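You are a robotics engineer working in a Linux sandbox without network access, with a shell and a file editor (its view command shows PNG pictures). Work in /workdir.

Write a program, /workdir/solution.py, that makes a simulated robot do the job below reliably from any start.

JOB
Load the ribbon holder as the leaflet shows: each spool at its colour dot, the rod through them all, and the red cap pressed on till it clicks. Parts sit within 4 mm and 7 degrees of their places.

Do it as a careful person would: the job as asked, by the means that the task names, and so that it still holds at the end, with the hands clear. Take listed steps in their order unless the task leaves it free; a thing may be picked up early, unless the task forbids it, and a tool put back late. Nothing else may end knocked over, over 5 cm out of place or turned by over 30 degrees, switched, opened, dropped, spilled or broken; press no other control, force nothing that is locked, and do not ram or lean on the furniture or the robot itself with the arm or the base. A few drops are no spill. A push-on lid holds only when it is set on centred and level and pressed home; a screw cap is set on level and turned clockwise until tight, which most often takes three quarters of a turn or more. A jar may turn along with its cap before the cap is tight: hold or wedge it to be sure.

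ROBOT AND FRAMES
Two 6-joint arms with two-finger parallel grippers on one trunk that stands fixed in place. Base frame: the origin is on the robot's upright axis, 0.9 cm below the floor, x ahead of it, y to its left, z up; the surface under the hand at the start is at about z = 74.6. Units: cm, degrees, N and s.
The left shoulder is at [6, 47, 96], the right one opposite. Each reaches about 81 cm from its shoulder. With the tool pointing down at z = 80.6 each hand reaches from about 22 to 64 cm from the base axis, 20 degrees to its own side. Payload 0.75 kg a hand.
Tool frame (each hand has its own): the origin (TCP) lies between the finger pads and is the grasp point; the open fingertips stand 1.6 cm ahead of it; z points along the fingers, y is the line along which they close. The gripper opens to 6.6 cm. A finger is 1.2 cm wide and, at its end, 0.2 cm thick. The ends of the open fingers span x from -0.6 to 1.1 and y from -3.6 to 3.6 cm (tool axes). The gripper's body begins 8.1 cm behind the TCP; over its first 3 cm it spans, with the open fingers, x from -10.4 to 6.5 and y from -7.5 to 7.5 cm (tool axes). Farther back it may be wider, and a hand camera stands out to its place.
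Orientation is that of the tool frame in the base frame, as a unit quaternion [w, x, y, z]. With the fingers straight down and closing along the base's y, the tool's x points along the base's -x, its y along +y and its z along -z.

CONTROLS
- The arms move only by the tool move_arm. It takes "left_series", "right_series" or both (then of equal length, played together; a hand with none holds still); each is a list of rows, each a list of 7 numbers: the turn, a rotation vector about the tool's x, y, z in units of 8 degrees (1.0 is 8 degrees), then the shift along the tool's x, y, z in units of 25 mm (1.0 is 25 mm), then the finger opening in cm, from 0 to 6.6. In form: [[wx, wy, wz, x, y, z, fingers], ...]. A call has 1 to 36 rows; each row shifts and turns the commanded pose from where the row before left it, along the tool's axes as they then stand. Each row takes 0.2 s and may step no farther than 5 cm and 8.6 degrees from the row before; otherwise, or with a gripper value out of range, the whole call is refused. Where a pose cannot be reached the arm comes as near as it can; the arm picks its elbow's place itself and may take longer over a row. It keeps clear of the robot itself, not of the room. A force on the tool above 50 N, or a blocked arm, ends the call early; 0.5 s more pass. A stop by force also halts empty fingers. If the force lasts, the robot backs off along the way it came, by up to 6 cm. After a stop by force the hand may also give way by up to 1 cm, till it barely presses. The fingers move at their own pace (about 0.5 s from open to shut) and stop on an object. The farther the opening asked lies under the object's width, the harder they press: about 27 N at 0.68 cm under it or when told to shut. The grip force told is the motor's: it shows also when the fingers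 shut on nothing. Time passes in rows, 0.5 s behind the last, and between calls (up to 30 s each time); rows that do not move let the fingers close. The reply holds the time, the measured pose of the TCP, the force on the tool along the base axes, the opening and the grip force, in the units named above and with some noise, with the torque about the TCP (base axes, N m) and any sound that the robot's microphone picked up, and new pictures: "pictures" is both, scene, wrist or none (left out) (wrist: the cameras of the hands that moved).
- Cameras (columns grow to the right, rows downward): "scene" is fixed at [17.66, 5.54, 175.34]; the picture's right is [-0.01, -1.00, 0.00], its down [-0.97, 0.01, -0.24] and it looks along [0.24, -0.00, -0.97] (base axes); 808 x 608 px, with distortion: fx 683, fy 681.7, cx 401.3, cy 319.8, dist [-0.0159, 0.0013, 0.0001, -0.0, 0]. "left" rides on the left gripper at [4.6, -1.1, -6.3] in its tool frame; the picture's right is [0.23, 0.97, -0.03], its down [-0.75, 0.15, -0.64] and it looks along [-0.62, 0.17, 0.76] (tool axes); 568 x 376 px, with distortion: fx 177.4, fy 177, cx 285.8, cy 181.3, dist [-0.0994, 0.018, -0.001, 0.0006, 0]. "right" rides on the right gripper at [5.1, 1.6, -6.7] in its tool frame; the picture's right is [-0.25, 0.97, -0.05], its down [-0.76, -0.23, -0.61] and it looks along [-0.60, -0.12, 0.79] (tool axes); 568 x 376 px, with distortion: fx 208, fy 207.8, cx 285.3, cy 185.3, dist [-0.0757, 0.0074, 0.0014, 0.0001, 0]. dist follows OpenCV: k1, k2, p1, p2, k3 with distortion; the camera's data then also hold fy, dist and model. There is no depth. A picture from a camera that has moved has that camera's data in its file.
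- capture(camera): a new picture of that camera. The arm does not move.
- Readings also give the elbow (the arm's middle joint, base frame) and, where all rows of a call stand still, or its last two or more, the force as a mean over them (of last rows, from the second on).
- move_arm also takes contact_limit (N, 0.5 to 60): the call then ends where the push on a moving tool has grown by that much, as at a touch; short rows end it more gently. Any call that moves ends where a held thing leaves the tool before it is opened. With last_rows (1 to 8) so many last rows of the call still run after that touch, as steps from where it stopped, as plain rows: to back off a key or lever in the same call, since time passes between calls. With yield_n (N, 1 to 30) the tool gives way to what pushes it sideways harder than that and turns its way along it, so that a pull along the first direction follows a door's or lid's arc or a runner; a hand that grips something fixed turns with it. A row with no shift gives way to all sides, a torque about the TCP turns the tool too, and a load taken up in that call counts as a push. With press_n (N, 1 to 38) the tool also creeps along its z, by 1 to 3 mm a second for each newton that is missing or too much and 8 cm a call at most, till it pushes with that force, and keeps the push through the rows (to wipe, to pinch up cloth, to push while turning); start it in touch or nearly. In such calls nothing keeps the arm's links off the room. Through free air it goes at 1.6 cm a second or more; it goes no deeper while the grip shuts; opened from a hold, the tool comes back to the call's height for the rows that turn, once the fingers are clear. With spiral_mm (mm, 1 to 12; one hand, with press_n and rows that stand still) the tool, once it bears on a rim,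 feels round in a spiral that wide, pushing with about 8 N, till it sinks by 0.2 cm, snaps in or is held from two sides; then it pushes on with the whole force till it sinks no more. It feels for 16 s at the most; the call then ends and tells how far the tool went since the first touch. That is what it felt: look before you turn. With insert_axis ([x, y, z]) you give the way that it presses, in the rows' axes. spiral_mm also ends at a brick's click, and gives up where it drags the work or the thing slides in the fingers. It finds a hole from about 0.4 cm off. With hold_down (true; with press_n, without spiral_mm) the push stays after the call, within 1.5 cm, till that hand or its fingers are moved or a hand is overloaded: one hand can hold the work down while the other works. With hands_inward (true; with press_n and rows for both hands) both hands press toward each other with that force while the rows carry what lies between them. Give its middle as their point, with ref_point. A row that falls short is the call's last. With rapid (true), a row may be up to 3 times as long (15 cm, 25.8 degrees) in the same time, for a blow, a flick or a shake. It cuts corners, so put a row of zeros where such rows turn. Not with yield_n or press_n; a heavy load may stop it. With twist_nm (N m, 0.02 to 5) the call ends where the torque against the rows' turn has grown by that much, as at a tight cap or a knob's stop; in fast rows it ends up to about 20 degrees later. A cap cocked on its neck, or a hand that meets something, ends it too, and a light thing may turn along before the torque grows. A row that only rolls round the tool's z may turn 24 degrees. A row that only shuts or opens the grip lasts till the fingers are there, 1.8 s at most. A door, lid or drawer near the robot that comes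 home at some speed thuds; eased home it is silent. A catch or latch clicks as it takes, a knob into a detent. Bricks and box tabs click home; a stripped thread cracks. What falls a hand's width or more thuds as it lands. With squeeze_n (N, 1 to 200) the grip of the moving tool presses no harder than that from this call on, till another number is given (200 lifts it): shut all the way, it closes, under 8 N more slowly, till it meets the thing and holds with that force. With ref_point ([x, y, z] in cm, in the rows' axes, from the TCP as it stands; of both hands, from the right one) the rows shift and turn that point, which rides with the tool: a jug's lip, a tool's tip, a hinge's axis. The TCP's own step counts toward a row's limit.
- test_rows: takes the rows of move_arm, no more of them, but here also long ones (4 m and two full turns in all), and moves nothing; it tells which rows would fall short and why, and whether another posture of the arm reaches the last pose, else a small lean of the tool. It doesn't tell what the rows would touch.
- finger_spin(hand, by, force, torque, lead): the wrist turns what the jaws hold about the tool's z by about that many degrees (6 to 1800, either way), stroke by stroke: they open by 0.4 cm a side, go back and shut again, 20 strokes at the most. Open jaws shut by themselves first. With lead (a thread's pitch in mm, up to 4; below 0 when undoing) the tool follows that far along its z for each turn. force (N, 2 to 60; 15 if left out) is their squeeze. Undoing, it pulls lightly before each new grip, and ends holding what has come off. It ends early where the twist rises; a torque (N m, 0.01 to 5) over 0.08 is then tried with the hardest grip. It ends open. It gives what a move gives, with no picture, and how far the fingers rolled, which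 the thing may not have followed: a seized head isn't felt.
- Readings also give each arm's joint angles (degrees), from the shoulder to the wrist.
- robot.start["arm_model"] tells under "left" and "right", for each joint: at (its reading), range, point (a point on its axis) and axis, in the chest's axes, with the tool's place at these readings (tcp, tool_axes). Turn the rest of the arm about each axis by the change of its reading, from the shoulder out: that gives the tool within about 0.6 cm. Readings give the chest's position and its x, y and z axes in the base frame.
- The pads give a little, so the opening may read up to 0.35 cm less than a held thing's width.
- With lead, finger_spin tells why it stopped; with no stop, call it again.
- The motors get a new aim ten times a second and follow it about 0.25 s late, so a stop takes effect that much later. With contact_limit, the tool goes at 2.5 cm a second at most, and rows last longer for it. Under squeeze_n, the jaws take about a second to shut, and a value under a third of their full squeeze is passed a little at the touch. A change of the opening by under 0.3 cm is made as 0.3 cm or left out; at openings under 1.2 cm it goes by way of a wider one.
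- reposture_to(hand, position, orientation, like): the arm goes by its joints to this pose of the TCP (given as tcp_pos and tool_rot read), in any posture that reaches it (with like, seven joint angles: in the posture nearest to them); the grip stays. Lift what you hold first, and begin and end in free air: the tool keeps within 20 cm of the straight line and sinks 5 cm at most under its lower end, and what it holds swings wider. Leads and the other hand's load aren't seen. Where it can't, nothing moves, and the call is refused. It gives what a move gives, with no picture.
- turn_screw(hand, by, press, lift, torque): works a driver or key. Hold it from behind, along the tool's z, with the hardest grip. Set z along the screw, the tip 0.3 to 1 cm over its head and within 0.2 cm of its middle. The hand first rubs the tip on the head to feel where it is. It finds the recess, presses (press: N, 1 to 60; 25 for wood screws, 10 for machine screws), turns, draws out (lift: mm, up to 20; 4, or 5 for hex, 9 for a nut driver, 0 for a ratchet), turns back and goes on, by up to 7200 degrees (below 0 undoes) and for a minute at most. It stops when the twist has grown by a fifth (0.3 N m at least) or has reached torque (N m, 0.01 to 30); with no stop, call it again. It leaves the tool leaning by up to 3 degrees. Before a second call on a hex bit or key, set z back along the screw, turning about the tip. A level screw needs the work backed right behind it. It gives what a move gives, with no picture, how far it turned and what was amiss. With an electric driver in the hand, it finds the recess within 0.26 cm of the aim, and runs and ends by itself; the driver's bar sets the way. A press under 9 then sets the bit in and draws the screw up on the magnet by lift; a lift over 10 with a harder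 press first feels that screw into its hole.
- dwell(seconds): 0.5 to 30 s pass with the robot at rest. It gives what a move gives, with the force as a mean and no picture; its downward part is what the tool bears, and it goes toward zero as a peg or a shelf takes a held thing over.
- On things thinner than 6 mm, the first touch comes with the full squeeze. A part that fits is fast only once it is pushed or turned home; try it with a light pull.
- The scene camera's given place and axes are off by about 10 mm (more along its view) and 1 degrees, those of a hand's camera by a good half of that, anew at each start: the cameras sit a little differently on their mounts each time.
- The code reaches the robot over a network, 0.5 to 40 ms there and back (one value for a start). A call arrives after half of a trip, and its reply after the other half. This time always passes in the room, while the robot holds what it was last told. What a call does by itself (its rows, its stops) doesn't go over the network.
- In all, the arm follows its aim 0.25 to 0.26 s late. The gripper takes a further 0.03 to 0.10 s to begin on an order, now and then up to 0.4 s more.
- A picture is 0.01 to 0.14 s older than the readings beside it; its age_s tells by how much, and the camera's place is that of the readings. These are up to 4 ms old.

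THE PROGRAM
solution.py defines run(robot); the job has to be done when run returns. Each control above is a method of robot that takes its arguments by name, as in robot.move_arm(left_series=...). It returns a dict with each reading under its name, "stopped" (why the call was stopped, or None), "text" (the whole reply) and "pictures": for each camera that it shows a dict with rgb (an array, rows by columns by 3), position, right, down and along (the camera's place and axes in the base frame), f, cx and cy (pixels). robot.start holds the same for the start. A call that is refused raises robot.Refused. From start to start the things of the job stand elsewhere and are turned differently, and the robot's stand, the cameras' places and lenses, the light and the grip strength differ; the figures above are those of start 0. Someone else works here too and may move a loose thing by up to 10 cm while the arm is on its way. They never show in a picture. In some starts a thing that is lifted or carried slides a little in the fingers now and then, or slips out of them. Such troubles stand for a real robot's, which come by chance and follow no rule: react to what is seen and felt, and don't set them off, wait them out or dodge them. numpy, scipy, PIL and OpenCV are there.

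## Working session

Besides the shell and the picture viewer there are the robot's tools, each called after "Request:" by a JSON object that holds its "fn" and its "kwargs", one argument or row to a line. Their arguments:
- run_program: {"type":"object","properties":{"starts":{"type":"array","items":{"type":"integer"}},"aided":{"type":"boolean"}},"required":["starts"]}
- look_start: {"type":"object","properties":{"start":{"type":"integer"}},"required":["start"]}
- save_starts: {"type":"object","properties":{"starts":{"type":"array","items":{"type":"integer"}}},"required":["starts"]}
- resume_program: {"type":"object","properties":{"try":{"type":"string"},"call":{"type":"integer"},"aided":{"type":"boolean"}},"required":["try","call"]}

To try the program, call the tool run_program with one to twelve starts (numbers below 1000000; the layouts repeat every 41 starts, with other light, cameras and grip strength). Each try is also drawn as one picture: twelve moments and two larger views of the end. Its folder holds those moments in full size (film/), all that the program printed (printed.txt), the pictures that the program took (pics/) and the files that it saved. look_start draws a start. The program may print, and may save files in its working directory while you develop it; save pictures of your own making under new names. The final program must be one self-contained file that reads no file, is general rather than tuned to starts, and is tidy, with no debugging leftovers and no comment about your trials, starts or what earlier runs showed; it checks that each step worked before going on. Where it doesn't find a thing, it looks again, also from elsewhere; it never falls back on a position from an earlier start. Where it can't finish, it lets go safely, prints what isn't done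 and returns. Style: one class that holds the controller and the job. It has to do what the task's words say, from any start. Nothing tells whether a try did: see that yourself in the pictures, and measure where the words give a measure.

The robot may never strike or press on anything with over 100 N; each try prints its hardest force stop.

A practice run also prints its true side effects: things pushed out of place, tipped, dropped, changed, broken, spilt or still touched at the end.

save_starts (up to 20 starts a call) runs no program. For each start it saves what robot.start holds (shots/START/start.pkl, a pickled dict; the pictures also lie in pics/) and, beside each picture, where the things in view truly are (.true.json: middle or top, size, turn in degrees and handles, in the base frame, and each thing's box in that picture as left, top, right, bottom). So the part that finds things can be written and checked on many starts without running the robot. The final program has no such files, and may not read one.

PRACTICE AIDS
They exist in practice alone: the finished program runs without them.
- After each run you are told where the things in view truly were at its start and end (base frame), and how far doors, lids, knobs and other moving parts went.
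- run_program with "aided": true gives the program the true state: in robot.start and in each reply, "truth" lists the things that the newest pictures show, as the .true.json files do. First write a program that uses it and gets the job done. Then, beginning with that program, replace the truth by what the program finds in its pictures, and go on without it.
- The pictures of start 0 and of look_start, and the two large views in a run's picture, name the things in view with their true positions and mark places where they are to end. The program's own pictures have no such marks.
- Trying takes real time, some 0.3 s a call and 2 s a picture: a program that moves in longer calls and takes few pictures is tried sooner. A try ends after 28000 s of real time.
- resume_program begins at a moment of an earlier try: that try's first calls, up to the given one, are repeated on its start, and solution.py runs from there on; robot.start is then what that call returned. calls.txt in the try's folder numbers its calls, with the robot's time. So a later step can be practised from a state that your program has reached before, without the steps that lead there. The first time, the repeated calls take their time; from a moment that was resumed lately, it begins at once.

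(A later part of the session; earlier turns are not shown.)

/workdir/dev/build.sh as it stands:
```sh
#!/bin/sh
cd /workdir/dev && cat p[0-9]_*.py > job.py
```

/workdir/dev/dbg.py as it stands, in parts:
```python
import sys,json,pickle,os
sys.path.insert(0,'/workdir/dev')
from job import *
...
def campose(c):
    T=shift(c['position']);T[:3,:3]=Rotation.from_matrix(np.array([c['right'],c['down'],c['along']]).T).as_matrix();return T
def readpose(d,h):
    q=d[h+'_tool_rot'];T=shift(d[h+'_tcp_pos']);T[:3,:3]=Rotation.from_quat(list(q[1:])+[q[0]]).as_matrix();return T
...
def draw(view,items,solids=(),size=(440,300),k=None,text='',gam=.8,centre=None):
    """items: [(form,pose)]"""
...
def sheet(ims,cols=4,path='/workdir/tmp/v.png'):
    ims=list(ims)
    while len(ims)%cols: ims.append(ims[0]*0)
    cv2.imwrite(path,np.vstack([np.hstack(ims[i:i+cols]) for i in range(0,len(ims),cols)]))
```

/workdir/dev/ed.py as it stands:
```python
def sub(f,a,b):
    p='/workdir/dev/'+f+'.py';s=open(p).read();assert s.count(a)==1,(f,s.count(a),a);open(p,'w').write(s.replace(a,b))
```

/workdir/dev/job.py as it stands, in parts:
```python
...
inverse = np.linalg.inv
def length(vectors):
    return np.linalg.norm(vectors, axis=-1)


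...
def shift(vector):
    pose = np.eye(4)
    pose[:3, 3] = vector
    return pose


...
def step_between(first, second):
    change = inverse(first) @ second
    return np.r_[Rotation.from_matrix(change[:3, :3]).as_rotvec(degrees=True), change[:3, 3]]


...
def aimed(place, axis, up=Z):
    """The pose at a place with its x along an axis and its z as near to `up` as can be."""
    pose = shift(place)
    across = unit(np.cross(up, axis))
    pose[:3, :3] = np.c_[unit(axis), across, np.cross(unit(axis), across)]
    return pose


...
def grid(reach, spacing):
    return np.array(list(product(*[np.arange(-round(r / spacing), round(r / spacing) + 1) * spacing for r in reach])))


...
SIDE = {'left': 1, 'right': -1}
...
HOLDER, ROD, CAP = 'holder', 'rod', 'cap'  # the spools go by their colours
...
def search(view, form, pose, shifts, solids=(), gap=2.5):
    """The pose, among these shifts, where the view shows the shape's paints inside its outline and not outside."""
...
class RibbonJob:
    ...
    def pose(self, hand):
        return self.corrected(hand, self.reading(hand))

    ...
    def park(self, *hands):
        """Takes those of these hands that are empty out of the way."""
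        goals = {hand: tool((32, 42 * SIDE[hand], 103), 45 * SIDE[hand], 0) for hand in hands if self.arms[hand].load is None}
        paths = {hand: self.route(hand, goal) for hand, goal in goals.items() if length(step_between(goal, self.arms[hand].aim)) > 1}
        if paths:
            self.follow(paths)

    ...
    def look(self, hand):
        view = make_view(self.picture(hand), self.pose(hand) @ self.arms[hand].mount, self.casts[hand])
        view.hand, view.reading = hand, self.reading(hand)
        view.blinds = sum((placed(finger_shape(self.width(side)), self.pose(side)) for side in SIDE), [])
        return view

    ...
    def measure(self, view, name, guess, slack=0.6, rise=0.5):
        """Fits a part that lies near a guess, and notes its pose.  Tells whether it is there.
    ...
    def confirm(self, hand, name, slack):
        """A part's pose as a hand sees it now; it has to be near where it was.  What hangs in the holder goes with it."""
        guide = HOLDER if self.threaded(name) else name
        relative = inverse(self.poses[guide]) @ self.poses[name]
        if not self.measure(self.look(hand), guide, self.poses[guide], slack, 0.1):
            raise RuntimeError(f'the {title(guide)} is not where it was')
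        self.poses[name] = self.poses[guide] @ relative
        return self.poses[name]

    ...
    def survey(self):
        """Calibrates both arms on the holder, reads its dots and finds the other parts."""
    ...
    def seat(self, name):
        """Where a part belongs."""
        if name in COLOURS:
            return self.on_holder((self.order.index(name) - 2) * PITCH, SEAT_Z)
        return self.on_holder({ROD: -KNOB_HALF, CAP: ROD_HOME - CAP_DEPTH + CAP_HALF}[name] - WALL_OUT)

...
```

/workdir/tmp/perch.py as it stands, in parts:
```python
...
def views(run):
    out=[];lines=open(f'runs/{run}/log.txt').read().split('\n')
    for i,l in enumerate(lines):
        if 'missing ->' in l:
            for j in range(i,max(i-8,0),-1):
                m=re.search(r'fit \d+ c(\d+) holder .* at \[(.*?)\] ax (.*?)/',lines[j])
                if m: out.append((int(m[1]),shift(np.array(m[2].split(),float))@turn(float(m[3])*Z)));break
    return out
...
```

View /workdir/tmp/v.png

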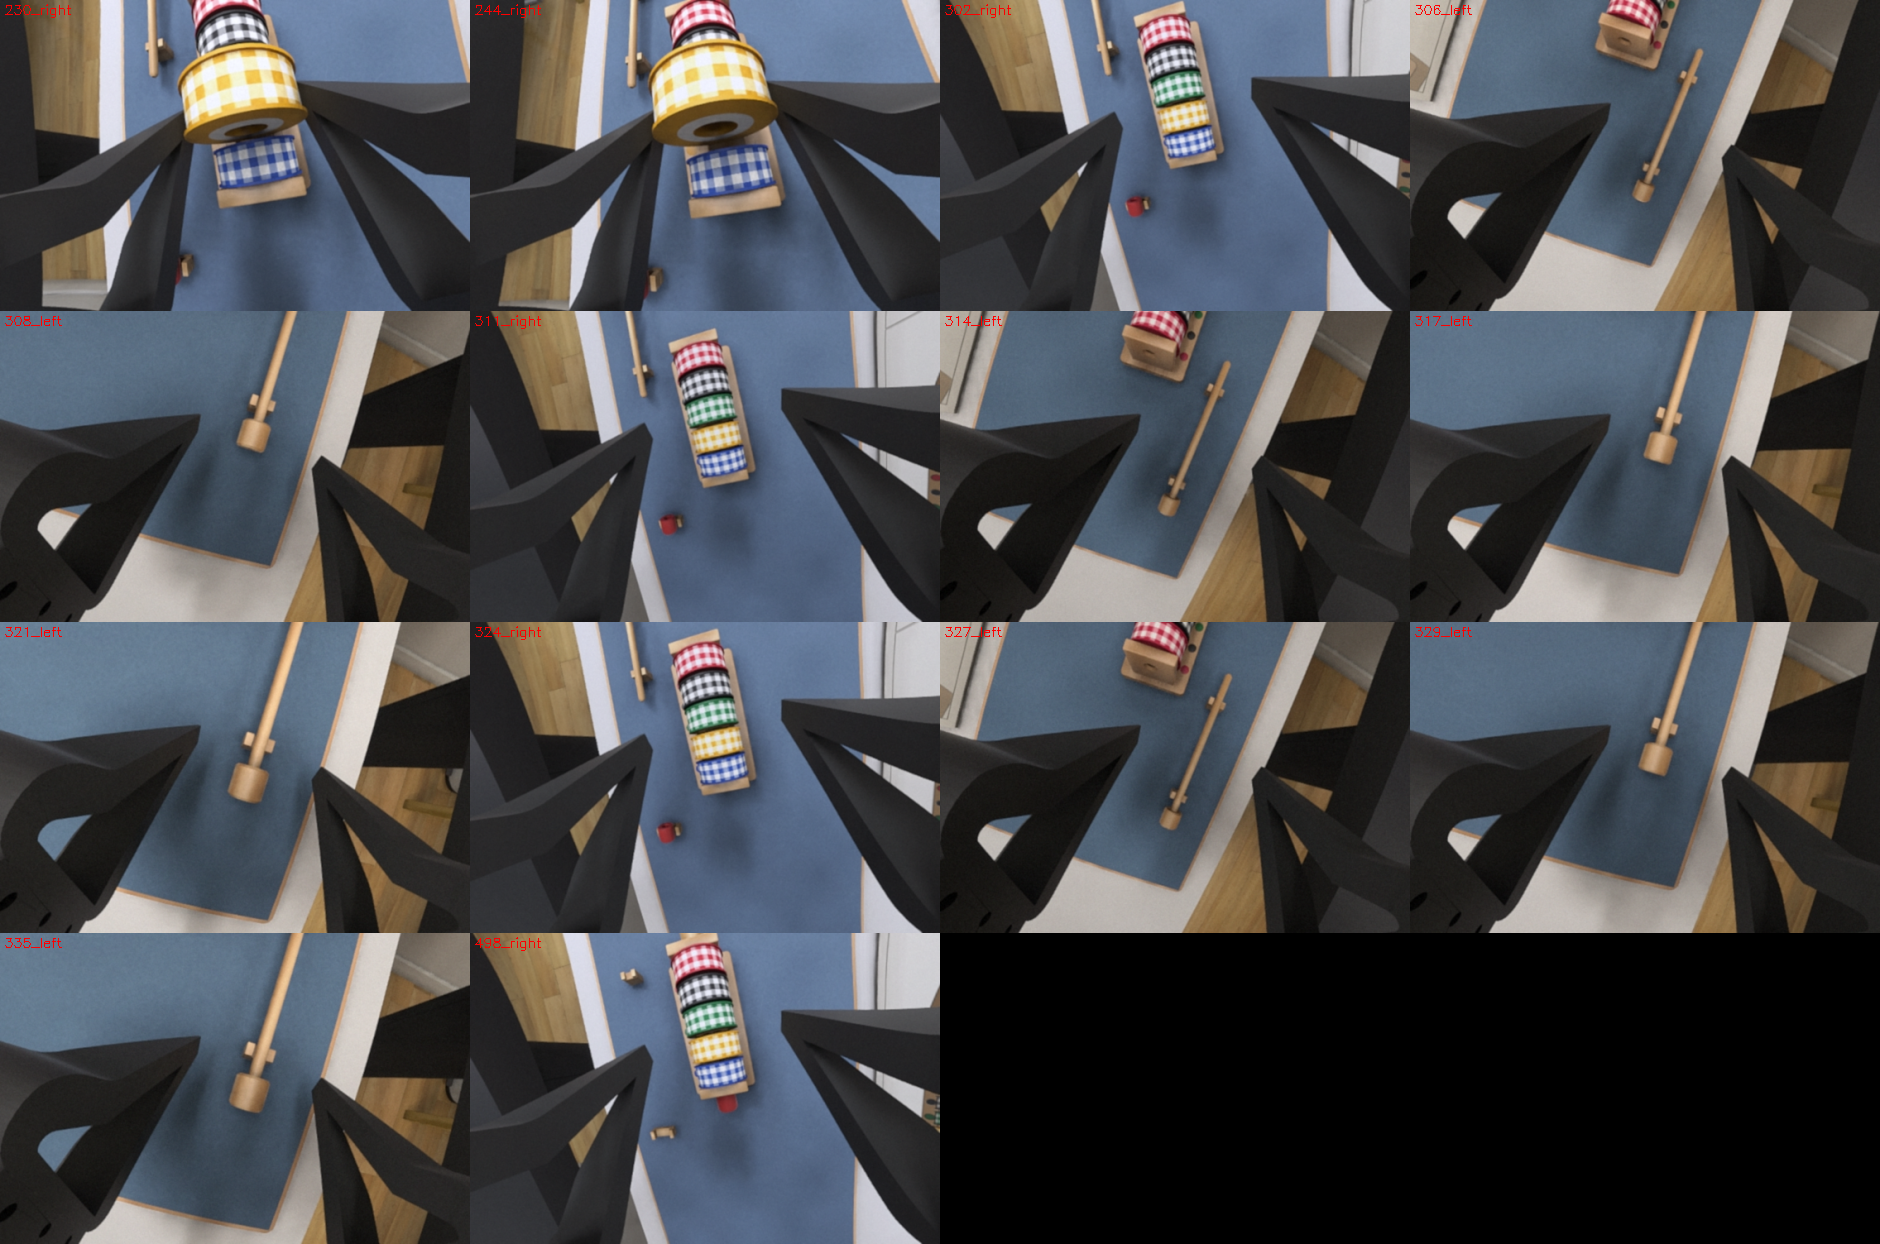

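```bash
cd /workdir && cat dev/p3_vision.py; grep "fit .* rod " runs/029_start403/log.txt | sed 's/^ *//; s/  */ /g' | cut -c1-170
```

```text
# ---------------------------------------------------------------- pictures

# Each paint's range of hues, as log(red / blue) and log(green / the others), taken from the board's hue.
HUES = np.array([[[0.75, -0.25], [1.6, -0.55]], [[0.2, 0.22], [0.0, 0.8]], [[-0.3, -0.1], [-1.2, -0.2]],
                 [[1.25, 0.25], [2.4, 0.7]], [[0.3, 0.0], [0.42, 0.02]], [[0.3, 0.0], [0.42, 0.02]],
                 [[0.6, 0.03], [1.1, 0.08]], [[-0.03, 0.0], [0.05, 0.0]]], np.float32)
RED_SPREAD = 0.3  # a strong red may be anything from crimson to orange


def tones(rgb):
    red, green, blue = np.log(cv2.GaussianBlur(rgb.astype(np.float32), (0, 0), 0.8) + 12).transpose(2, 0, 1)
    return np.dstack([red - blue, green - (red + blue) / 2, (red + green + blue) / 3])


def board_hue(rgb):
    """The bluest hue that fills a fair part of the picture; it tells the camera's colour cast."""
    tone = tones(rgb).reshape(-1, 3)
    hues = tone[(abs(tone[:, 1]) < 0.2) & (tone[:, 2] > 4), :2]
    counts, bins = np.histogram(hues[:, 0], 100, (-0.8, 0.2))
    share = ndimage.uniform_filter1d(counts / len(tone), 5) * 5
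    peak = bins[np.argmax((share > 0.012) & (share == ndimage.maximum_filter1d(share, 25)))]
    return np.median(hues[np.argsort(abs(hues[:, 0] - peak))[:len(tone) // 80]], 0)


def camera_pose(picture):
    pose = shift(picture['position'])
    pose[:3, :3] = Rotation.from_matrix(np.transpose([picture['right'], picture['down'], picture['along']])).as_matrix()
    return pose


def make_view(picture, pose, cast):
    """A picture with its camera's pose, in linear light, and how much each pixel looks like each paint."""
    tone = tones(picture['rgb'])
    hue = tone[..., :2] - np.float32(cast)
    gaps = []
    for paint, (start, end) in enumerate(HUES):
        part = np.clip((hue - start) @ (end - start) / length(end - start) ** 2, 0, 1)
        gaps.append(np.maximum(length(hue - start - part[..., None] * (end - start)) - part * RED_SPREAD * (paint == RED), 0))
    on_board = gaps[BOARD] <= max(0.05, gaps[BOARD].min())
    brightness = tone[..., 2] - np.percentile(tone[..., 2][on_board], 65)
    gaps[WHITE] += np.maximum(0.25 - brightness, 0)
    gaps[BLACK] += np.maximum(brightness + 0.1, 0)
    return SimpleNamespace(pose=pose, paints=np.uint8(255 / (1 + np.array(gaps) / 0.15)), brightness=brightness,
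                           light=(picture['rgb'].astype(np.float32) / 255) ** 2.2, blinds=[],
                           focal=np.array([picture['f'], picture.get('fy', picture['f'])]),
                           centre=np.array([picture['cx'], picture['cy']]), dist=picture.get('dist', [0] * 5))


def project(view, points):
    """Where points show in a view; those behind the camera land far outside."""
    x, y, depth = np.moveaxis(carry(inverse(view.pose), points), -1, 0)
    x, y = x / np.maximum(depth, 1e-3), y / np.maximum(depth, 1e-3)
    k1, k2, p1, p2, _ = view.dist
    square = np.minimum(x * x + y * y, 4)
    radial = 1 + k1 * square + k2 * square ** 2
    bent = np.stack([x * radial + 2 * p1 * x * y + p2 * (square + 2 * x * x),
                     y * radial + 2 * p2 * x * y + p1 * (square + 2 * y * y)], -1)
    return np.where(((depth > 0.5) & (square < 4))[..., None], bent * view.focal + view.centre, -1e4)


def sample(image, pixels):
    flat = pixels.reshape(-1, pixels.shape[-2], 2).astype(np.float32)
    parts = [cv2.remap(image, flat[i:i + 30000], None, cv2.INTER_LINEAR) for i in range(0, len(flat), 30000)]
    return np.concatenate(parts).reshape(pixels.shape[:-1] + image.shape[2:])


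def likeness(view, paint, pixels):
    """How much the view looks like a paint (or a paint for each pixel) at these pixels; 0 outside it."""
    column, row = np.moveaxis(np.rint(pixels).astype(int), -1, 0)
    rows, columns = view.brightness.shape
    within = (row >= 0) & (row < rows) & (column >= 0) & (column < columns)
    return view.paints[paint, row * within, column * within] * within / 255


def coloured(view, points, paint):
    """The share of some points that show this paint rather than any other."""
    return np.mean(likeness(view, np.arange(len(HUES))[:, None], project(view, points)).argmax(0) == paint)


def placed(form, pose):
    return [(planes @ inverse(pose), paint) for planes, paint in form.solids]


def distance(solids, points):
    return np.min([(points @ planes[:, :3].T + planes[:, 3]).max(-1) for planes, _ in solids], 0)


def entry(planes, eye, points):
    """Where the rays from the eye (0) through the points (1) enter a solid; infinite where they miss it."""
    rate = (points - eye) @ planes[:, :3].T
    reach = -(planes[:, :3] @ eye + planes[:, 3]) / np.where(abs(rate) < 1e-9, 1e-9, rate)
    first, last = np.where(rate < 0, reach, 0).max(-1), np.where(rate >= 0, reach, np.inf).min(-1)
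    return np.where(first < last, first, np.inf)


def in_sight(view, points, solids=()):
    pixels = project(view, points)
    seen = ((pixels > 4) & (pixels < np.subtract(view.brightness.shape[::-1], 5))).all(-1)
    for planes, _ in [*view.blinds, *solids]:
        seen &= entry(planes, view.pose[:3, 3], points) > 1
    return seen


def outline(view, form, pose, solids=()):
    """The edges that a shape at a pose shows in a view: points (its own frame), pixels, normals, paints, kinds."""
    core, face, other, (radius, paint, kind) = *np.split(form.edges[:, :9], 3, 1), form.edges[:, 9:].T
    eye = view.pose[:3, 3]
    sight = carry(inverse(pose), eye) - core
    along = unit(np.cross(face, other))
    normal = unit(np.cross(along, sight))
    normal *= np.sign((normal * (face + other)).sum(1))[:, None]
    toward = sight - along * (sight * along).sum(1)[:, None]
    normal = unit(normal + toward * (radius / length(toward) ** 2)[:, None])
    facing = (unit(sight) * face).sum(1)
    rim = kind == OUTLINE
    shown = np.where(rim, facing * (sight * other).sum(1) < 0, facing > 0.25)
    normal = np.where(rim[:, None], normal, other)
    points = core + radius[:, None] * normal
    beside = carry(pose, points + 0.12 * normal + 0.03 * face * ~rim[:, None])
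    shown &= in_sight(view, carry(pose, points), solids)
    for planes, backdrop in [*placed(form, pose), *solids]:
        shown &= entry(planes, eye, beside) > np.where(rim & (paint == backdrop), 1e9, 1)
    pixels = project(view, carry(pose, points))
    across = unit(project(view, carry(pose, points + 0.01 * along)) - pixels)[:, ::-1] * [-1, 1]
    across *= np.sign(((project(view, carry(pose, points + 0.01 * normal)) - pixels) * across).sum(1))[:, None]
    return points[shown], pixels[shown], across[shown], paint[shown].astype(int), kind[shown]


def search(view, form, pose, shifts, solids=(), gap=2.5):
    """The pose, among these shifts, where the view shows the shape's paints inside its outline and not outside."""
    points, _, across, paint, _ = outline(view, form, pose, solids)
    pixels = project(view, carry(pose, points) + shifts[:, None])
    scores = (likeness(view, paint, pixels - gap * across) - likeness(view, paint, pixels + gap * across)).sum(1)
    scores = scores / max(len(points), 1) - 0.01 * length(shifts)
    return shift(shifts[scores.argmax()]) @ pose, scores.max()


def find_edges(view, pixels, across, paint, kind, reach):
    """How far along its normal each sample's edge lies, to a fraction of a pixel, and whether there is one."""
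    steps = np.arange(-reach - 3, reach + 3.1, 0.5)
    lines = pixels[:, None] + steps[:, None] * across[:, None]
    aside = (across[:, ::-1] * [-1, 1])[:, None]
    light = sum(sample(view.light, lines + k * aside) for k in (-1, 0, 1)) / 3
    like = likeness(view, paint[:, None], lines)
    own = unit((light * like[..., None] ** 4).sum(1))[:, None]
    change = ndimage.gaussian_filter1d(light, 1.8, 1, 1, mode='nearest')
    slope = length(change - 0.8 * own * (change * own).sum(2)[..., None])  # mere shading counts for little
    crest = -2 * ndimage.gaussian_filter1d(length(light), 2.8, 1, 2, mode='nearest')
    ridge = (kind == RIDGE)[:, None]
    signal = np.where(ridge, crest, slope)
    fitting = np.where(ridge, like, np.roll(like, 5, 1) - np.roll(like, -5, 1))
    peaks = (signal >= np.roll(signal, 1, 1)) & (signal >= np.roll(signal, -1, 1)) & (abs(steps) <= reach)
    contrast = signal / (length(light) + 0.02)
    score = (peaks & (fitting > 0.12) & (contrast > 0.01)) * fitting * np.sqrt(abs(contrast)) * np.exp(-(steps / reach) ** 2 / 2)
    rows, best = np.arange(len(pixels)), score.argmax(1)
    before, top, after = (signal[rows, best + k] for k in (-1, 0, 1))
    return steps[best] + 0.25 * (before - after) / np.minimum(before - 2 * top + after, -1e-9), score[rows, best] > 0


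def fit(views, form, guess, spread, solids=(), reaches=(8, 5, 3, 2), start=None):
    """Fits a shape's pose to the edges in some views.

    `spread` tells how far the guess may be off: turns and shifts along its own axes and, if there is a seventh
    figure, a stretch along its x.  Gives the pose, the count of samples that found their edge, and their share.
    """
    def varied(step):
        return stepped(guess, step) @ np.diag([1 + sum(step[6:]), 1, 1, 1])

    def misses(step):
        return np.concatenate([((project(view, carry(varied(step), points)) - pixels) * across).sum(1)
                               for view, points, pixels, across in matches])

    step = np.zeros(len(spread))
    if start is not None:
        step[:6] = step_between(guess, start)
    for reach in reaches:
        matches, sought = [], 0
        for view in views:
            points, pixels, across, paint, kind = outline(view, form, varied(step), solids)
            sought += len(points)
            if len(points):
                offset, found = find_edges(view, pixels, across, paint, kind, reach)
                matches.append((view, points[found], (pixels + offset[:, None] * across)[found], across[found]))
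        if sum(len(match[1]) for match in matches) < 8:
            return SimpleNamespace(pose=guess, count=0, share=0.0)
        for _ in range(4):
            miss = misses(step)
            slopes = np.array([misses(step + 1e-3 * change) - miss for change in np.diag(spread)]) * 1e3
            weighted = slopes / (1 + (4 * miss / reach) ** 2) / (reach / 2) ** 2
            step -= spread * np.linalg.solve(weighted @ slopes.T + np.eye(len(step)), weighted @ miss + step / spread)
    count = int((abs(misses(step)) < 1).sum())
    return SimpleNamespace(pose=varied(step), count=count, share=count / sought)


fit 36 c40 rod 126 0.84 at [39.78 18.56 80.43] ax -93.8/-0.1 d [-0. 0.06 -0.44 0.58 0.42 0.46] err [-0.64 0. -0.18] true yaw -5.0 tilt 90
fit 113 c202 rod 131 0.87 at [39.83 18.7 80.33] ax -93.8/0.5 d [ 0. -0.51 -0.02 -0.15 0.04 -0.1 ] err [-0.6 0.15 -0.21] true yaw -5.0 tilt 90
fit 114 c204 rod 81 0.85 at [39.76 18.7 80.39] ax -93.9/0.4 d [ 0. 0.06 -0.1 0.01 -0.07 0.06] err [-0.68 0.15 -0.16] true yaw -5.0 tilt 90
fit 115 c208 rod 77 0.81 at [39.76 18.68 80.46] ax -93.9/0.9 d [-0. -0.49 -0. 0.02 0. 0.07] err [-0.68 0.13 -0.01] true yaw -5.0 tilt 90
fit 118 c220 rod 171 0.98 at [46.43 24.62 82.08] ax -89.7/-0.6 d [ 0. 1.06 0.05 0.13 0.08 -0.03] err [-0.63 0.14 -0.19] true yaw 0.0 tilt 90
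fit 121 c252 rod 15 1.00 at [46.53 5.54 82.27] ax -89.5/0.2 d [-0. 0.03 0.16 0.08 -0.04 -0.02] err [-0.59 0.26 -0.11] true yaw 0.0 tilt 90
```

```bash
cd /workdir && python3 - <<'EOF'
import re,glob,numpy as np
for f in sorted(glob.glob('runs/02[3-79]*/log.txt')):
    t=open(f).read();m=re.search(r'insert_rod\(\)(.*?)open_to',t,re.S)
    if m: print(f[5:-8].replace('start',''),re.findall(r'fit \d+ c\d+ rod (\d+ [\d.]+)',m[1]))
EOF
```

```text
023_205 ['129 0.85', '101 0.81', '109 0.92']
023_206 ['126 0.84', '91 0.86', '95 0.91']
023_207 ['136 0.90', '98 0.88', '87 0.79']
023_208 ['130 0.86', '93 0.85', '79 0.77']
023_211 ['132 0.88', '90 0.87', '82 0.81']
023_212 ['132 0.89', '133 0.90', '130 0.88']
023_215 ['133 0.89', '129 0.87', '129 0.87']
024_213 ['133 0.88', '88 0.85', '76 0.75']
024_214 ['128 0.85', '102 0.81', '102 0.85']
024_216 ['126 0.84', '116 0.79', '98 0.74']
024_218 ['132 0.89', '96 0.89', '90 0.88']
024_221 ['128 0.86', '119 0.80', '121 0.81']
024_222 ['128 0.85', '120 0.81', '126 0.83']
024_234 ['132 0.89', '96 0.82', '81 0.71']
025_235 ['127 0.85', '95 0.85', '87 0.78']
025_236 ['126 0.83', '76 0.84', '76 0.85']
025_237 ['130 0.87', '73 0.79', '74 0.84']
025_239 ['127 0.85', '76 0.84', '69 0.76']
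025_240 ['132 0.89', '114 0.86', '110 0.82']
025_241 ['133 0.89', '86 0.83', '76 0.78']
025_242 ['129 0.85', '99 0.81', '101 0.89']
026_260 ['132 0.89', '108 0.83', '115 0.82']
026_261 ['133 0.89', '112 0.93', '105 0.90']
026_262 ['130 0.88', '130 0.87', '126 0.85']
026_349 ['126 0.84', '100 0.85', '98 0.87']
026_356 ['84 0.56', '84 0.56', '65 0.44', '89 0.60', '91 0.61', '82 0.55']
027_19 ['131 0.88', '115 0.86', '107 0.84']
027_243 ['126 0.84', '87 0.86', '78 0.76']
027_244 ['128 0.86', '51 0.81', '51 0.82']
027_260 ['131 0.88', '108 0.83', '109 0.83']
027_261 ['77 0.51', '134 0.90', '113 0.92', '107 0.91']
027_33 ['128 0.85', '91 0.86', '85 0.86']
029_401 ['132 0.87', '97 0.86', '87 0.79']
029_403 ['131 0.87', '81 0.85', '77 0.81']
```

```bash
cd /workdir && cat > tmp/ur.py <<'EOF'
"""Replays the survey of an unaided run from its pictures."""
import sys;sys.path.insert(0,'/workdir/dev')
from dbg import *
import glob
def pic(f):
    p=json.load(open(f[:-3]+'json'));p['rgb']=cv2.imread(f)[...,::-1].copy();return p
def load(run,ref):
    run,ref=run.replace('_','_start'),ref.replace('_','_start')
    st=pickle.load(open(f'runs/{ref}/log.pkl','rb'))[0][2]
    M={h:inverse(campose(st['pictures'][h]))@readpose(st,h) for h in SIDE}
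    fs=sorted(glob.glob(f'runs/{run}/pics/*.png'));st=dict(st,pictures={f.split('_')[-1][:-4]:pic(f) for f in fs[:3]})
    J=RibbonJob(SimpleNamespace(start=st,Refused=KeyError));J.fs=fs;J.k=3;R={h:readpose(st,h) for h in SIDE};J.reading=lambda h:R[h].copy()
    def nxt(c):
        f=fs[J.k];J.k+=1;assert f.endswith(c+'.png'),(f,c);p=pic(f)
        if c in SIDE: R[c]=campose(p)@M[c]
        return p
    J.picture=nxt;J.robot.capture=lambda camera:{'pictures':{'scene':nxt('scene')}}
    def follow(paths,onward=False):
        for h,p in paths.items(): R[h]=J.arms[h].aim=p[-1]
    J.follow=follow
    def at(n):
        J.k=next(i for i,f in enumerate(fs) if int(f.split('/')[-1][:3])==n);return J.look(fs[J.k].split('_')[-1][:-4])
    J.at=at;J.survey();return J
EOF
cat > tmp/t1.py <<'EOF'
import sys;sys.path.insert(0,'tmp')
from ur import *
J=load('028_403','029_403');S=pickle.load(open('runs/029_start403/state_199.pkl','rb'))
for h in SIDE: print(J.arms[h].offset,S['arms'][h].offset,step_between(J.arms[h].mount,S['arms'][h].mount))
print(J.scale,S['scale'],J.casts,S['casts']);print({k:v[:3,3] for k,v in J.poses.items()})
rod=J.poses[ROD];J.poses=S['poses'];J.poses[ROD]=rod;J.park(*SIDE)
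f0=job.fit;I=[]
def fit(views,form,guess,spread,solids=(),*a,**k):
    r=f0(views,form,guess,spread,solids,*a,**k);print(n,r.count,round(r.share,2),r.pose[:3,3],step_between(guess,k['start']),step_between(guess,r.pose))
    I.append(draw(views[0],[(form,r.pose)],solids,size=(300,500),text=str(n)));return r
job.fit=fit
for n,sl,ri in((306,.6,.5),(308,1.5,.1),(314,.6,.5),(317,1.5,.1),(321,.4,.1),(327,.6,.5),(329,1.5,.1),(335,.4,.1),(341,.6,.5),(343,1.5,.1),(349,.4,.1)): J.measure(J.at(n),ROD,J.poses[ROD],sl,ri)
sheet(I,6)
EOF
rm -f tmp/v.png; OMP_NUM_THREADS=1 python3 tmp/t1.py
```

```text
[-0.01  0.28  0.13 -0.63  1.9   0.68] [-0.09  0.24  0.21 -0.55  1.91  0.44] [ 0.09  0.01  0.01 -0.    0.01 -0.  ]
[-0.42  0.27 -0.03  1.42  1.31 -2.71] [-0.31  0.37 -0.18  1.35  1.18 -2.41] [ 0.01 -0.04  0.01  0.01  0.    0.  ]
[1.02 1.   1.  ] [1.02 1.   1.  ] {'left': array([-0.33,  0.01], dtype=float32), 'right': array([-0.39, -0.03], dtype=float32), 'scene': array([-0.35,  0.06], dtype=float32)} {'scene': array([-0.35,  0.06], dtype=float32), 'right': array([-0.39, -0.03], dtype=float32), 'left': array([-0.33,  0.01], dtype=float32)}
{'holder': array([43.76, -5.87, 78.4 ]), 'rod': array([39.7 , 17.04, 79.85]), 'cap': array([ 36.96, -15.19,  80.06]), 0: array([59.39,  7.38, 79.87]), 1: array([ 51.61, -28.97,  79.96]), 2: array([56.23, 25.68, 79.46]), 3: array([ 39.73, -37.65,  79.76]), 4: array([ 35.36, -29.28,  79.93])}
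306 86 0.57 [39.58 16.28 79.86] [ 0.   -0.   -0.    0.61 -0.16 -0.4 ] [ 0.    0.03 -0.43  0.76 -0.08  0.01]
308 50 0.55 [39.57 15.74 79.87] [-0.    0.   -0.    0.5   0.03  0.  ] [ 0.   -0.18 -0.4   0.55  0.03  0.01]
314 84 0.56 [39.55 15.5  79.92] [-0.    0.   -0.    0.31 -0.08 -0.6 ] [-0.    0.01 -0.06  0.78  0.03  0.06]
317 56 0.58 [39.57 15.69 79.94] [ 0.    0.    0.   -0.25 -0.02 -0.25] [-0.   -0.28 -0.15 -0.19  0.    0.02]
321 47 0.49 [39.5  15.54 79.99] [ 0.  -0.  -0.   0.  -0.   0.2] [-0.   -0.36 -0.05  0.15 -0.06  0.04]
327 84 0.56 [39.56 15.49 79.91] [ 0.   -0.   -0.   -0.1  -0.01 -0.3 ] [-0.    0.04  0.2   0.2   0.01 -0.04]
329 56 0.57 [39.56 15.73 79.92] [-0.    0.   -0.   -0.25 -0.02  0.  ] [-0.   -0.31 -0.19 -0.24 -0.02  0.02]
335 51 0.54 [39.52 15.66 79.97] [ 0.   -0.    0.    0.07  0.    0.13] [-0.   -0.44  0.05  0.07 -0.04  0.05]
341 81 0.54 [39.57 15.49 79.89] [ 0.   -0.    0.   -0.1  -0.01 -0.3 ] [-0.    0.03  0.19  0.23  0.03 -0.03]
343 50 0.58 [39.71 16.72 79.91] [ 0.   -0.    0.   -1.26  0.16  0.51] [-0.   -0.09 -0.6  -1.01  0.08 -0.  ]
349 38 0.45 [39.67 16.77 79.93] [ 0.   -0.   -0.   -0.06 -0.01  0.33] [-0.   -0.12 -0.33 -0.05 -0.04  0.01]
```

View /workdir/tmp/v.png

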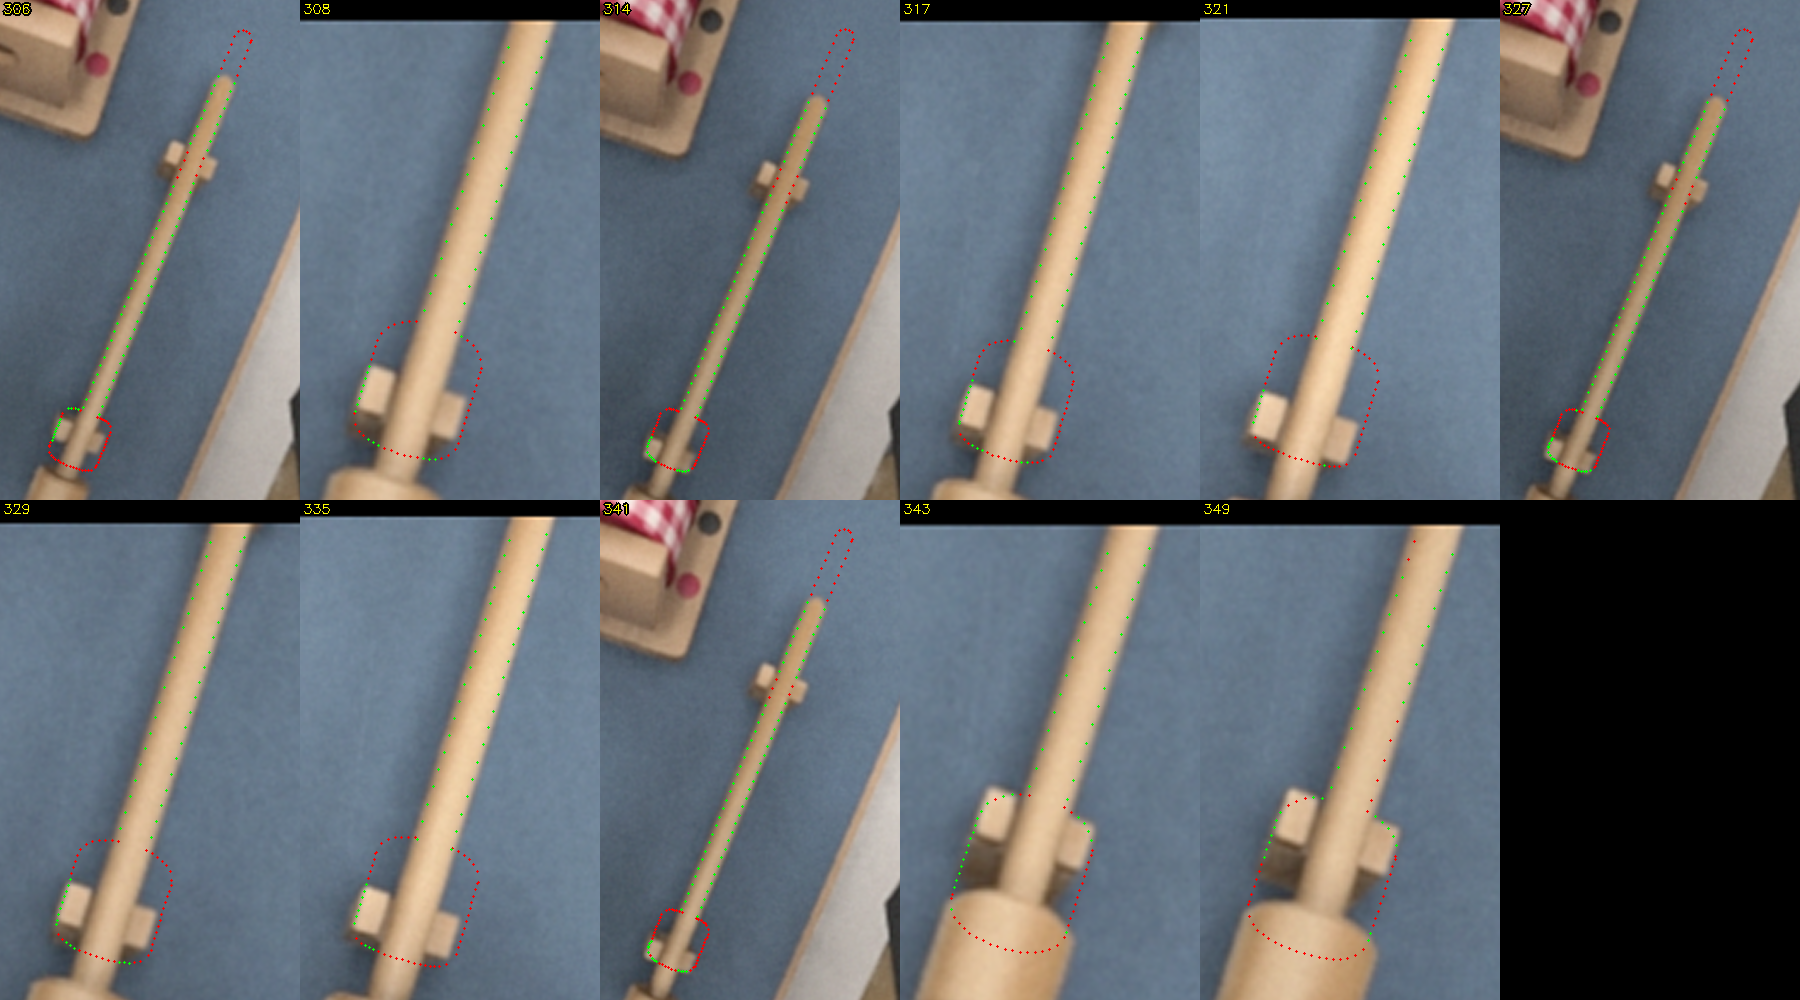

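```bash
cd /workdir && cat > tmp/e2.py <<'EOF'
import sys; sys.path.insert(0,'/workdir/dev')
from ed import sub
sub('p6_look','''        start, _ = search(view, form, guess, grid((slack, slack, min(slack, 0.6)), slack / 6), solids)
''','''        if name == ROD:  # the shaft alone fits anywhere along it, and a post of its rest looks like the knob
            guess, _ = search(view, form, guess, grid((3.6, slack, 0), 0.15) @ aimed(0 * X, guess[:3, 0])[:3, :3].T, solids)
        start, _ = search(view, form, guess, grid((slack, slack, min(slack, 0.6)), slack / 6), solids)
''')
sub('p9_job','[0, -0.22, 0.25, -0.42, 0.45]','[0, -0.18, 0.12, -0.36, 0.3]')
sub('p9_job','nudges = [other for other in nudges if other > nudge]','nudges.sort(key=lambda other: other < nudge)')
EOF
python3 tmp/e2.py && sh dev/build.sh && OMP_NUM_THREADS=1 python3 tmp/t1.py | tail -11 | cut -c1-40; cat > tmp/t2.py <<'EOF'
import sys;sys.path.insert(0,'/workdir/dev')
from dbg import *
import glob,re
f0=job.fit;last=[0]
def fit(*a,**k): last[0]=f0(*a,**k);return last[0]
job.fit=fit
for d in sorted(glob.glob('runs/02[3-579]*')):
    t=open(d+'/log.txt').read();m=re.search(r'\[(\d+)\] insert_rod',t);m2=re.search(r'\[(\d+)\] fit_cap',t)
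    if not m2: continue
    L=pickle.load(open(d+'/log.pkl','rb'));J=RibbonJob(SimpleNamespace(start=L[0][2]));out=[]
    def view(n):
        J.reply=L[n][2];h=list(J.reply['pictures'])[0];J.picture=lambda h:J.reply['pictures'][h];return J.look(h)
    J.__dict__.update(pickle.load(open(f'{d}/state_{m[1]}.pkl','rb')))
    fs=re.findall(r'fit \d+ c(\d+) rod \d+ [\d.]+ at \[(.*?)\]',t[m.end():t.index('open_to',m.end())])[-3:]
    for (n,p),a in zip(fs,((.6,.5),(1.5,.1),(.4,.1))):
        v=view(int(n));p=np.array(p.split(),float);g=J.poses[ROD].copy();e=[]
        if a[0]==.6: g[:2,3]=p[:2]
        for off in ((-3,-1.6,1.6,3,0) if a[0]==.6 else (0,)):
            ok=J.measure(v,ROD,g@shift(off*X),*a);e.append(length(last[0].pose[:3,3]-p) if ok else 9)
        out.append(max(e))
    J.__dict__.update(pickle.load(open(f'{d}/state_{m2[1]}.pkl','rb')));p=J.poses[ROD][:3,3].copy()
    ok=J.measure(view(int(m2[1])),ROD,J.seat(ROD))
    print(d[5:],np.array(out),'threaded',ok,last[0].count,round(last[0].share,2),last[0].pose[:3,3]-p,flush=True)
EOF
OMP_NUM_THREADS=1 python3 tmp/t2.py
```

```text
306 134 0.89 [39.79 18.7  80.32] [ 0.   
308 98 0.92 [39.79 18.61 80.32] [ 0.   -
314 135 0.89 [39.79 18.73 80.24] [0.  0.
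317 105 0.93 [39.81 18.65 80.3 ] [ 0. -0
321 103 0.96 [39.77 18.68 80.43] [-0.   
327 131 0.87 [39.81 18.75 80.23] [-0.   
329 103 0.93 [39.78 18.66 80.31] [-0.   
335 102 0.95 [39.78 18.68 80.44] [-0.   
341 134 0.89 [39.8  18.75 80.19] [ 0.   
343 77 0.83 [39.81 18.64 80.29] [ 0.   -
349 79 0.85 [39.79 18.65 80.42] [ 0.   -
023_start205 [0.01 0.01 0.01] threaded True 38 0.93 [-0.  0. -0.]
023_start206 [0.01 0.   0.01] threaded True 39 1.0 [0. 0. 0.]
023_start207 [0. 0. 0.] threaded True 36 0.97 [ 0.  0. -0.]
023_start208 [0.   0.   0.01] threaded True 35 0.97 [0. 0. 0.]
023_start211 [0.01 0.01 0.01] threaded True 43 0.93 [0. 0. 0.]
023_start212 [0. 0. 0.] threaded True 36 0.97 [0. 0. 0.]
023_start215 [0.   0.01 0.01] threaded True 25 1.0 [0. 0. 0.]
024_start213 [0.   0.01 0.01] threaded True 45 1.0 [-0.  0. -0.]
024_start214 [0.01 0.   0.  ] threaded True 45 0.94 [-0.  0. -0.]
024_start216 [0.01 0.01 0.  ] threaded True 31 1.0 [0. 0. 0.]
024_start218 [0.01 0.01 0.01] threaded True 45 0.96 [0. 0. 0.]
024_start221 [0.01 0.01 0.01] threaded True 35 0.97 [0. 0. 0.]
024_start222 [0. 0. 0.] threaded True 45 0.96 [-0.  0. -0.]
024_start234 [0.   0.01 0.  ] threaded True 45 0.94 [-0.  0. -0.]
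025_start235 [0.01 0.   0.01] threaded True 44 0.96 [ 0.  0. -0.]
025_start236 [0.   0.01 0.  ] threaded True 36 1.0 [0. 0. 0.]
025_start237 [0.   0.01 0.  ] threaded True 36 0.97 [0. 0. 0.]
025_start239 [0. 0. 0.] threaded True 37 1.0 [0. 0. 0.]
025_start240 [0.01 0.01 0.  ] threaded True 37 0.97 [0. 0. 0.]
025_start241 [0.01 0.01 0.01] threaded True 45 0.96 [-0.  0. -0.]
025_start242 [0.01 0.01 0.01] threaded True 47 0.98 [-0.  0. -0.]
027_start19 [0.01 0.06 0.07] threaded True 37 0.93 [-0.  0. -0.]
027_start243 [0.01 0.01 0.01] threaded True 38 0.95 [-0.  0. -0.]
027_start244 [0.   0.01 0.01] threaded True 36 0.97 [0. 0. 0.]
027_start260 [0.   0.01 0.  ] threaded True 35 1.0 [0. 0. 0.]
027_start261 [ 9.   16.47 16.66] threaded True 37 1.0 [0. 0. 0.]
027_start33 [0.02 0.02 0.  ] threaded True 36 1.0 [0. 0. 0.]
029_start401 [0.01 0.01 0.01] threaded True 47 0.98 [ 0. -0.  0.]
029_start403 [0.01 0.   0.01] threaded True 15 1.0 [-0.   -0.01 -0.01]
```

```bash
cd /workdir && grep -n "def spot_rod" -A22 dev/p4_spot.py; grep -n "def best_search" -A6 dev/p4_spot.py; grep "fit .* rod \|~.*ribbon rod" runs/027_start261/log.txt | head -6 | sed 's/^ *//; s/  */ /g' | cut -c1-170; python3 - <<'EOF'
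import re,glob,numpy as np
for f in sorted(glob.glob('runs/0[12]*/log.txt')):
    t=open(f).read();m=re.search(r'find_parts\(.*?scale \[',t,re.S)
    if m:
        r=re.findall(r'fit (\d+) c(\d+) rod (\d+) ([\d.]+) at .*? ax ([-\d.]+).*?err \[(.*?)\]',m[0])
        if r and (abs(float(r[-1][4])+90)>20 or abs(float(r[-1][5].split()[1]))>1 or float(r[-1][3])<.72): print(f[5:-8],r[-1])
EOF
```

```text
103:def spot_rod(view, form, height):
104-    plan, found = plan_view(view, height), []
105-    for patch in patches(cleaned(plan == WOOD, 0.25, 0), plan):
106-        if 14 < patch.long < 22 and 1.2 < patch.short < 6 and patch.on_board > 0.6:
107-            guesses = [shift(patch.place + height * Z) @ turn((patch.heading + way + twist) * Z) @ shift((KNOB_HALF - ROD_LENGTH / 2) * X)
108-                       for way in (0, 180) for twist in np.arange(-6, 7, 1.5)]
109-            found.append(best_search(view, form, guesses, grid((1.2, 1.2, 0), 0.2)))
110-    return found
111-
112-
47:def best_search(view, form, guesses, shifts, solids=()):
48-    return max((search(view, form, guess, shifts, solids) for guess in guesses), key=lambda result: result[1])[0]
49-
50-
51-def spot_holder(view, form, heights):
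52-    """Likely poses of the holder, with its foot at one of these heights."""
53-    eye, level = view.pose[:3, 3], np.mean(heights)
fit 37 c41 rod 53 0.61 at [29.19 11.26 74.36] ax -95.3/-0.1 d [-0. 0.06 1.11 -1.08 -0.27 -0.14] err [ 0.17 0.34 -0.35] true yaw 175.0 tilt 90
fit 118 c212 rod 77 0.51 at [29.15 11.3 74.24] ax -95.6/-0.2 d [ 0. 0.09 -0.28 -0.03 -0.05 -0.11] err [ 0.09 0.38 -0.48] true yaw 175.0 tilt 90
fit 119 c212 rod 134 0.90 at [27.73 -4.13 74.97] ax 84.4/0.2 d [ 0. -0.18 0.04 0.14 -0.08 0.47] err [0.18 0.39 0.3 ] true yaw 175.0 tilt 90
fit 120 c215 rod 113 0.92 at [27.95 -4.07 75.06] ax 84.7/0.7 d [ 0. -0.55 0.25 0.09 -0.21 0.09] err [0.37 0.46 0.46] true yaw 175.0 tilt 90
fit 121 c218 rod 107 0.91 at [27.92 -4.01 75.17] ax 84.8/1.5 d [ 0. -0.79 0.16 0.06 0.03 0.1 ] err [0.32 0.52 0.67] true yaw 175.0 tilt 90
~[222] ribbon rod [28.3, 3.3, 74.7] -> [28.2, 3.3, 77.7] yaw 173.0 tilt 90
015_start20 ('34', '38', '94', '0.70', '84.8', '-0.06 -0.06  0.05')
015_start23 ('56', '83', '114', '0.76', '91.7', ' 0.83 -0.09 -0.02')
015_start26 ('35', '40', '120', '0.80', '96.1', ' 0.34 -0.47 -0.33')
016_start28 ('34', '42', '107', '0.80', '85.2', '-0.44 -0.41 -0.08')
016_start54 ('38', '46', '62', '0.67', '90.8', ' 0.82  1.52 -0.05')
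018_start101 ('34', '42', '124', '0.83', '84.9', '-0.09  0.52  0.12')
018_start105 ('38', '44', '81', '0.73', '92.5', '0.81 0.11 0.06')
018_start106 ('35', '41', '52', '0.57', '90.4', '-0.75  2.04 -0.29')
018_start46 ('32', '38', '63', '0.70', '-91.3', ' 0.13  0.5  -0.39')
018_start55 ('36', '43', '133', '0.89', '92.4', '-0.31  0.29 -0.14')
020_start106 ('35', '41', '78', '0.68', '-90.3', '-0.04 -2.54  0.02')
020_start108 ('35', '41', '103', '0.75', '96.6', ' 0.22 -0.68 -0.56')
020_start110 ('35', '42', '121', '0.81', '85.3', '-0.31 -0.55  0.24')
020_start86 ('35', '44', '126', '0.85', '91.7', '-0.57 -0.03  0.15')
020_start97 ('36', '40', '107', '0.80', '84.7', '0.4  0.37 0.31')
021_start108 ('35', '41', '100', '0.74', '96.5', ' 0.21 -0.42 -0.6 ')
021_start110 ('35', '42', '117', '0.79', '85.3', '-0.29 -0.45  0.21')
021_start28 ('34', '42', '108', '0.80', '85.2', '-0.4  -0.39 -0.09')
021_start38 ('35', '40', '63', '0.66', '-92.3', '-0.81 -0.44 -0.03')
021_start46 ('34', '38', '62', '0.69', '-91.2', ' 0.04 -0.01 -0.49')
022_start12 ('35', '40', '121', '0.81', '93.4', ' 0.67 -0.24 -0.14')
022_start19 ('36', '46', '134', '0.90', '84.3', '-0.29  0.27  0.13')
022_start33 ('35', '41', '60', '0.61', '-92.3', ' 0.68  0.32 -0.17')
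022_start55 ('36', '43', '134', '0.90', '92.2', '-0.4   0.3  -0.16')
023_start207 ('35', '38', '50', '0.56', '-88.8', '-0.37 -0.02 -0.16')
023_start212 ('35', '43', '118', '0.78', '95.9', '0.16 0.43 0.01')
023_start215 ('36', '44', '134', '0.89', '82.7', '-0.27  0.13  0.34')
024_start218 ('52', '82', '122', '0.81', '90.8', ' 0.78 -0.41  0.07')
024_start221 ('34', '39', '111', '0.74', '90.7', ' 0.53 -0.09 -0.28')
024_start222 ('36', '41', '72', '0.73', '-47.0', '-0.86  0.61 -0.91')
024_start234 ('37', '45', '126', '0.85', '95.6', '-0.73 -0.08 -0.38')
025_start240 ('35', '44', '131', '0.88', '84.2', '-0.49 -0.19  0.29')
026_start260 ('35', '39', '95', '0.78', '92.2', '-0.34  0.47 -0.13')
026_start261 ('37', '41', '113', '0.76', '84.5', '0.7  0.42 0.26')
026_start262 ('35', '40', '108', '0.72', '91.9', ' 0.24 -0.37 -0.18')
026_start330 ('56', '77', '55', '0.62', '-88.7', '-0.23 -0.17 -0.09')
026_start356 ('34', '42', '97', '0.65', '85.1', '-0.04  1.33 -0.42')
027_start19 ('55', '87', '135', '0.91', '84.4', '-0.43  0.47 -0.06')
027_start260 ('35', '39', '95', '0.79', '92.2', '-0.31  0.46 -0.12')
027_start261 ('37', '41', '53', '0.61', '-95.3', ' 0.17  0.34 -0.35')
027_start33 ('35', '41', '60', '0.60', '-92.2', ' 0.64  0.33 -0.29')
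```

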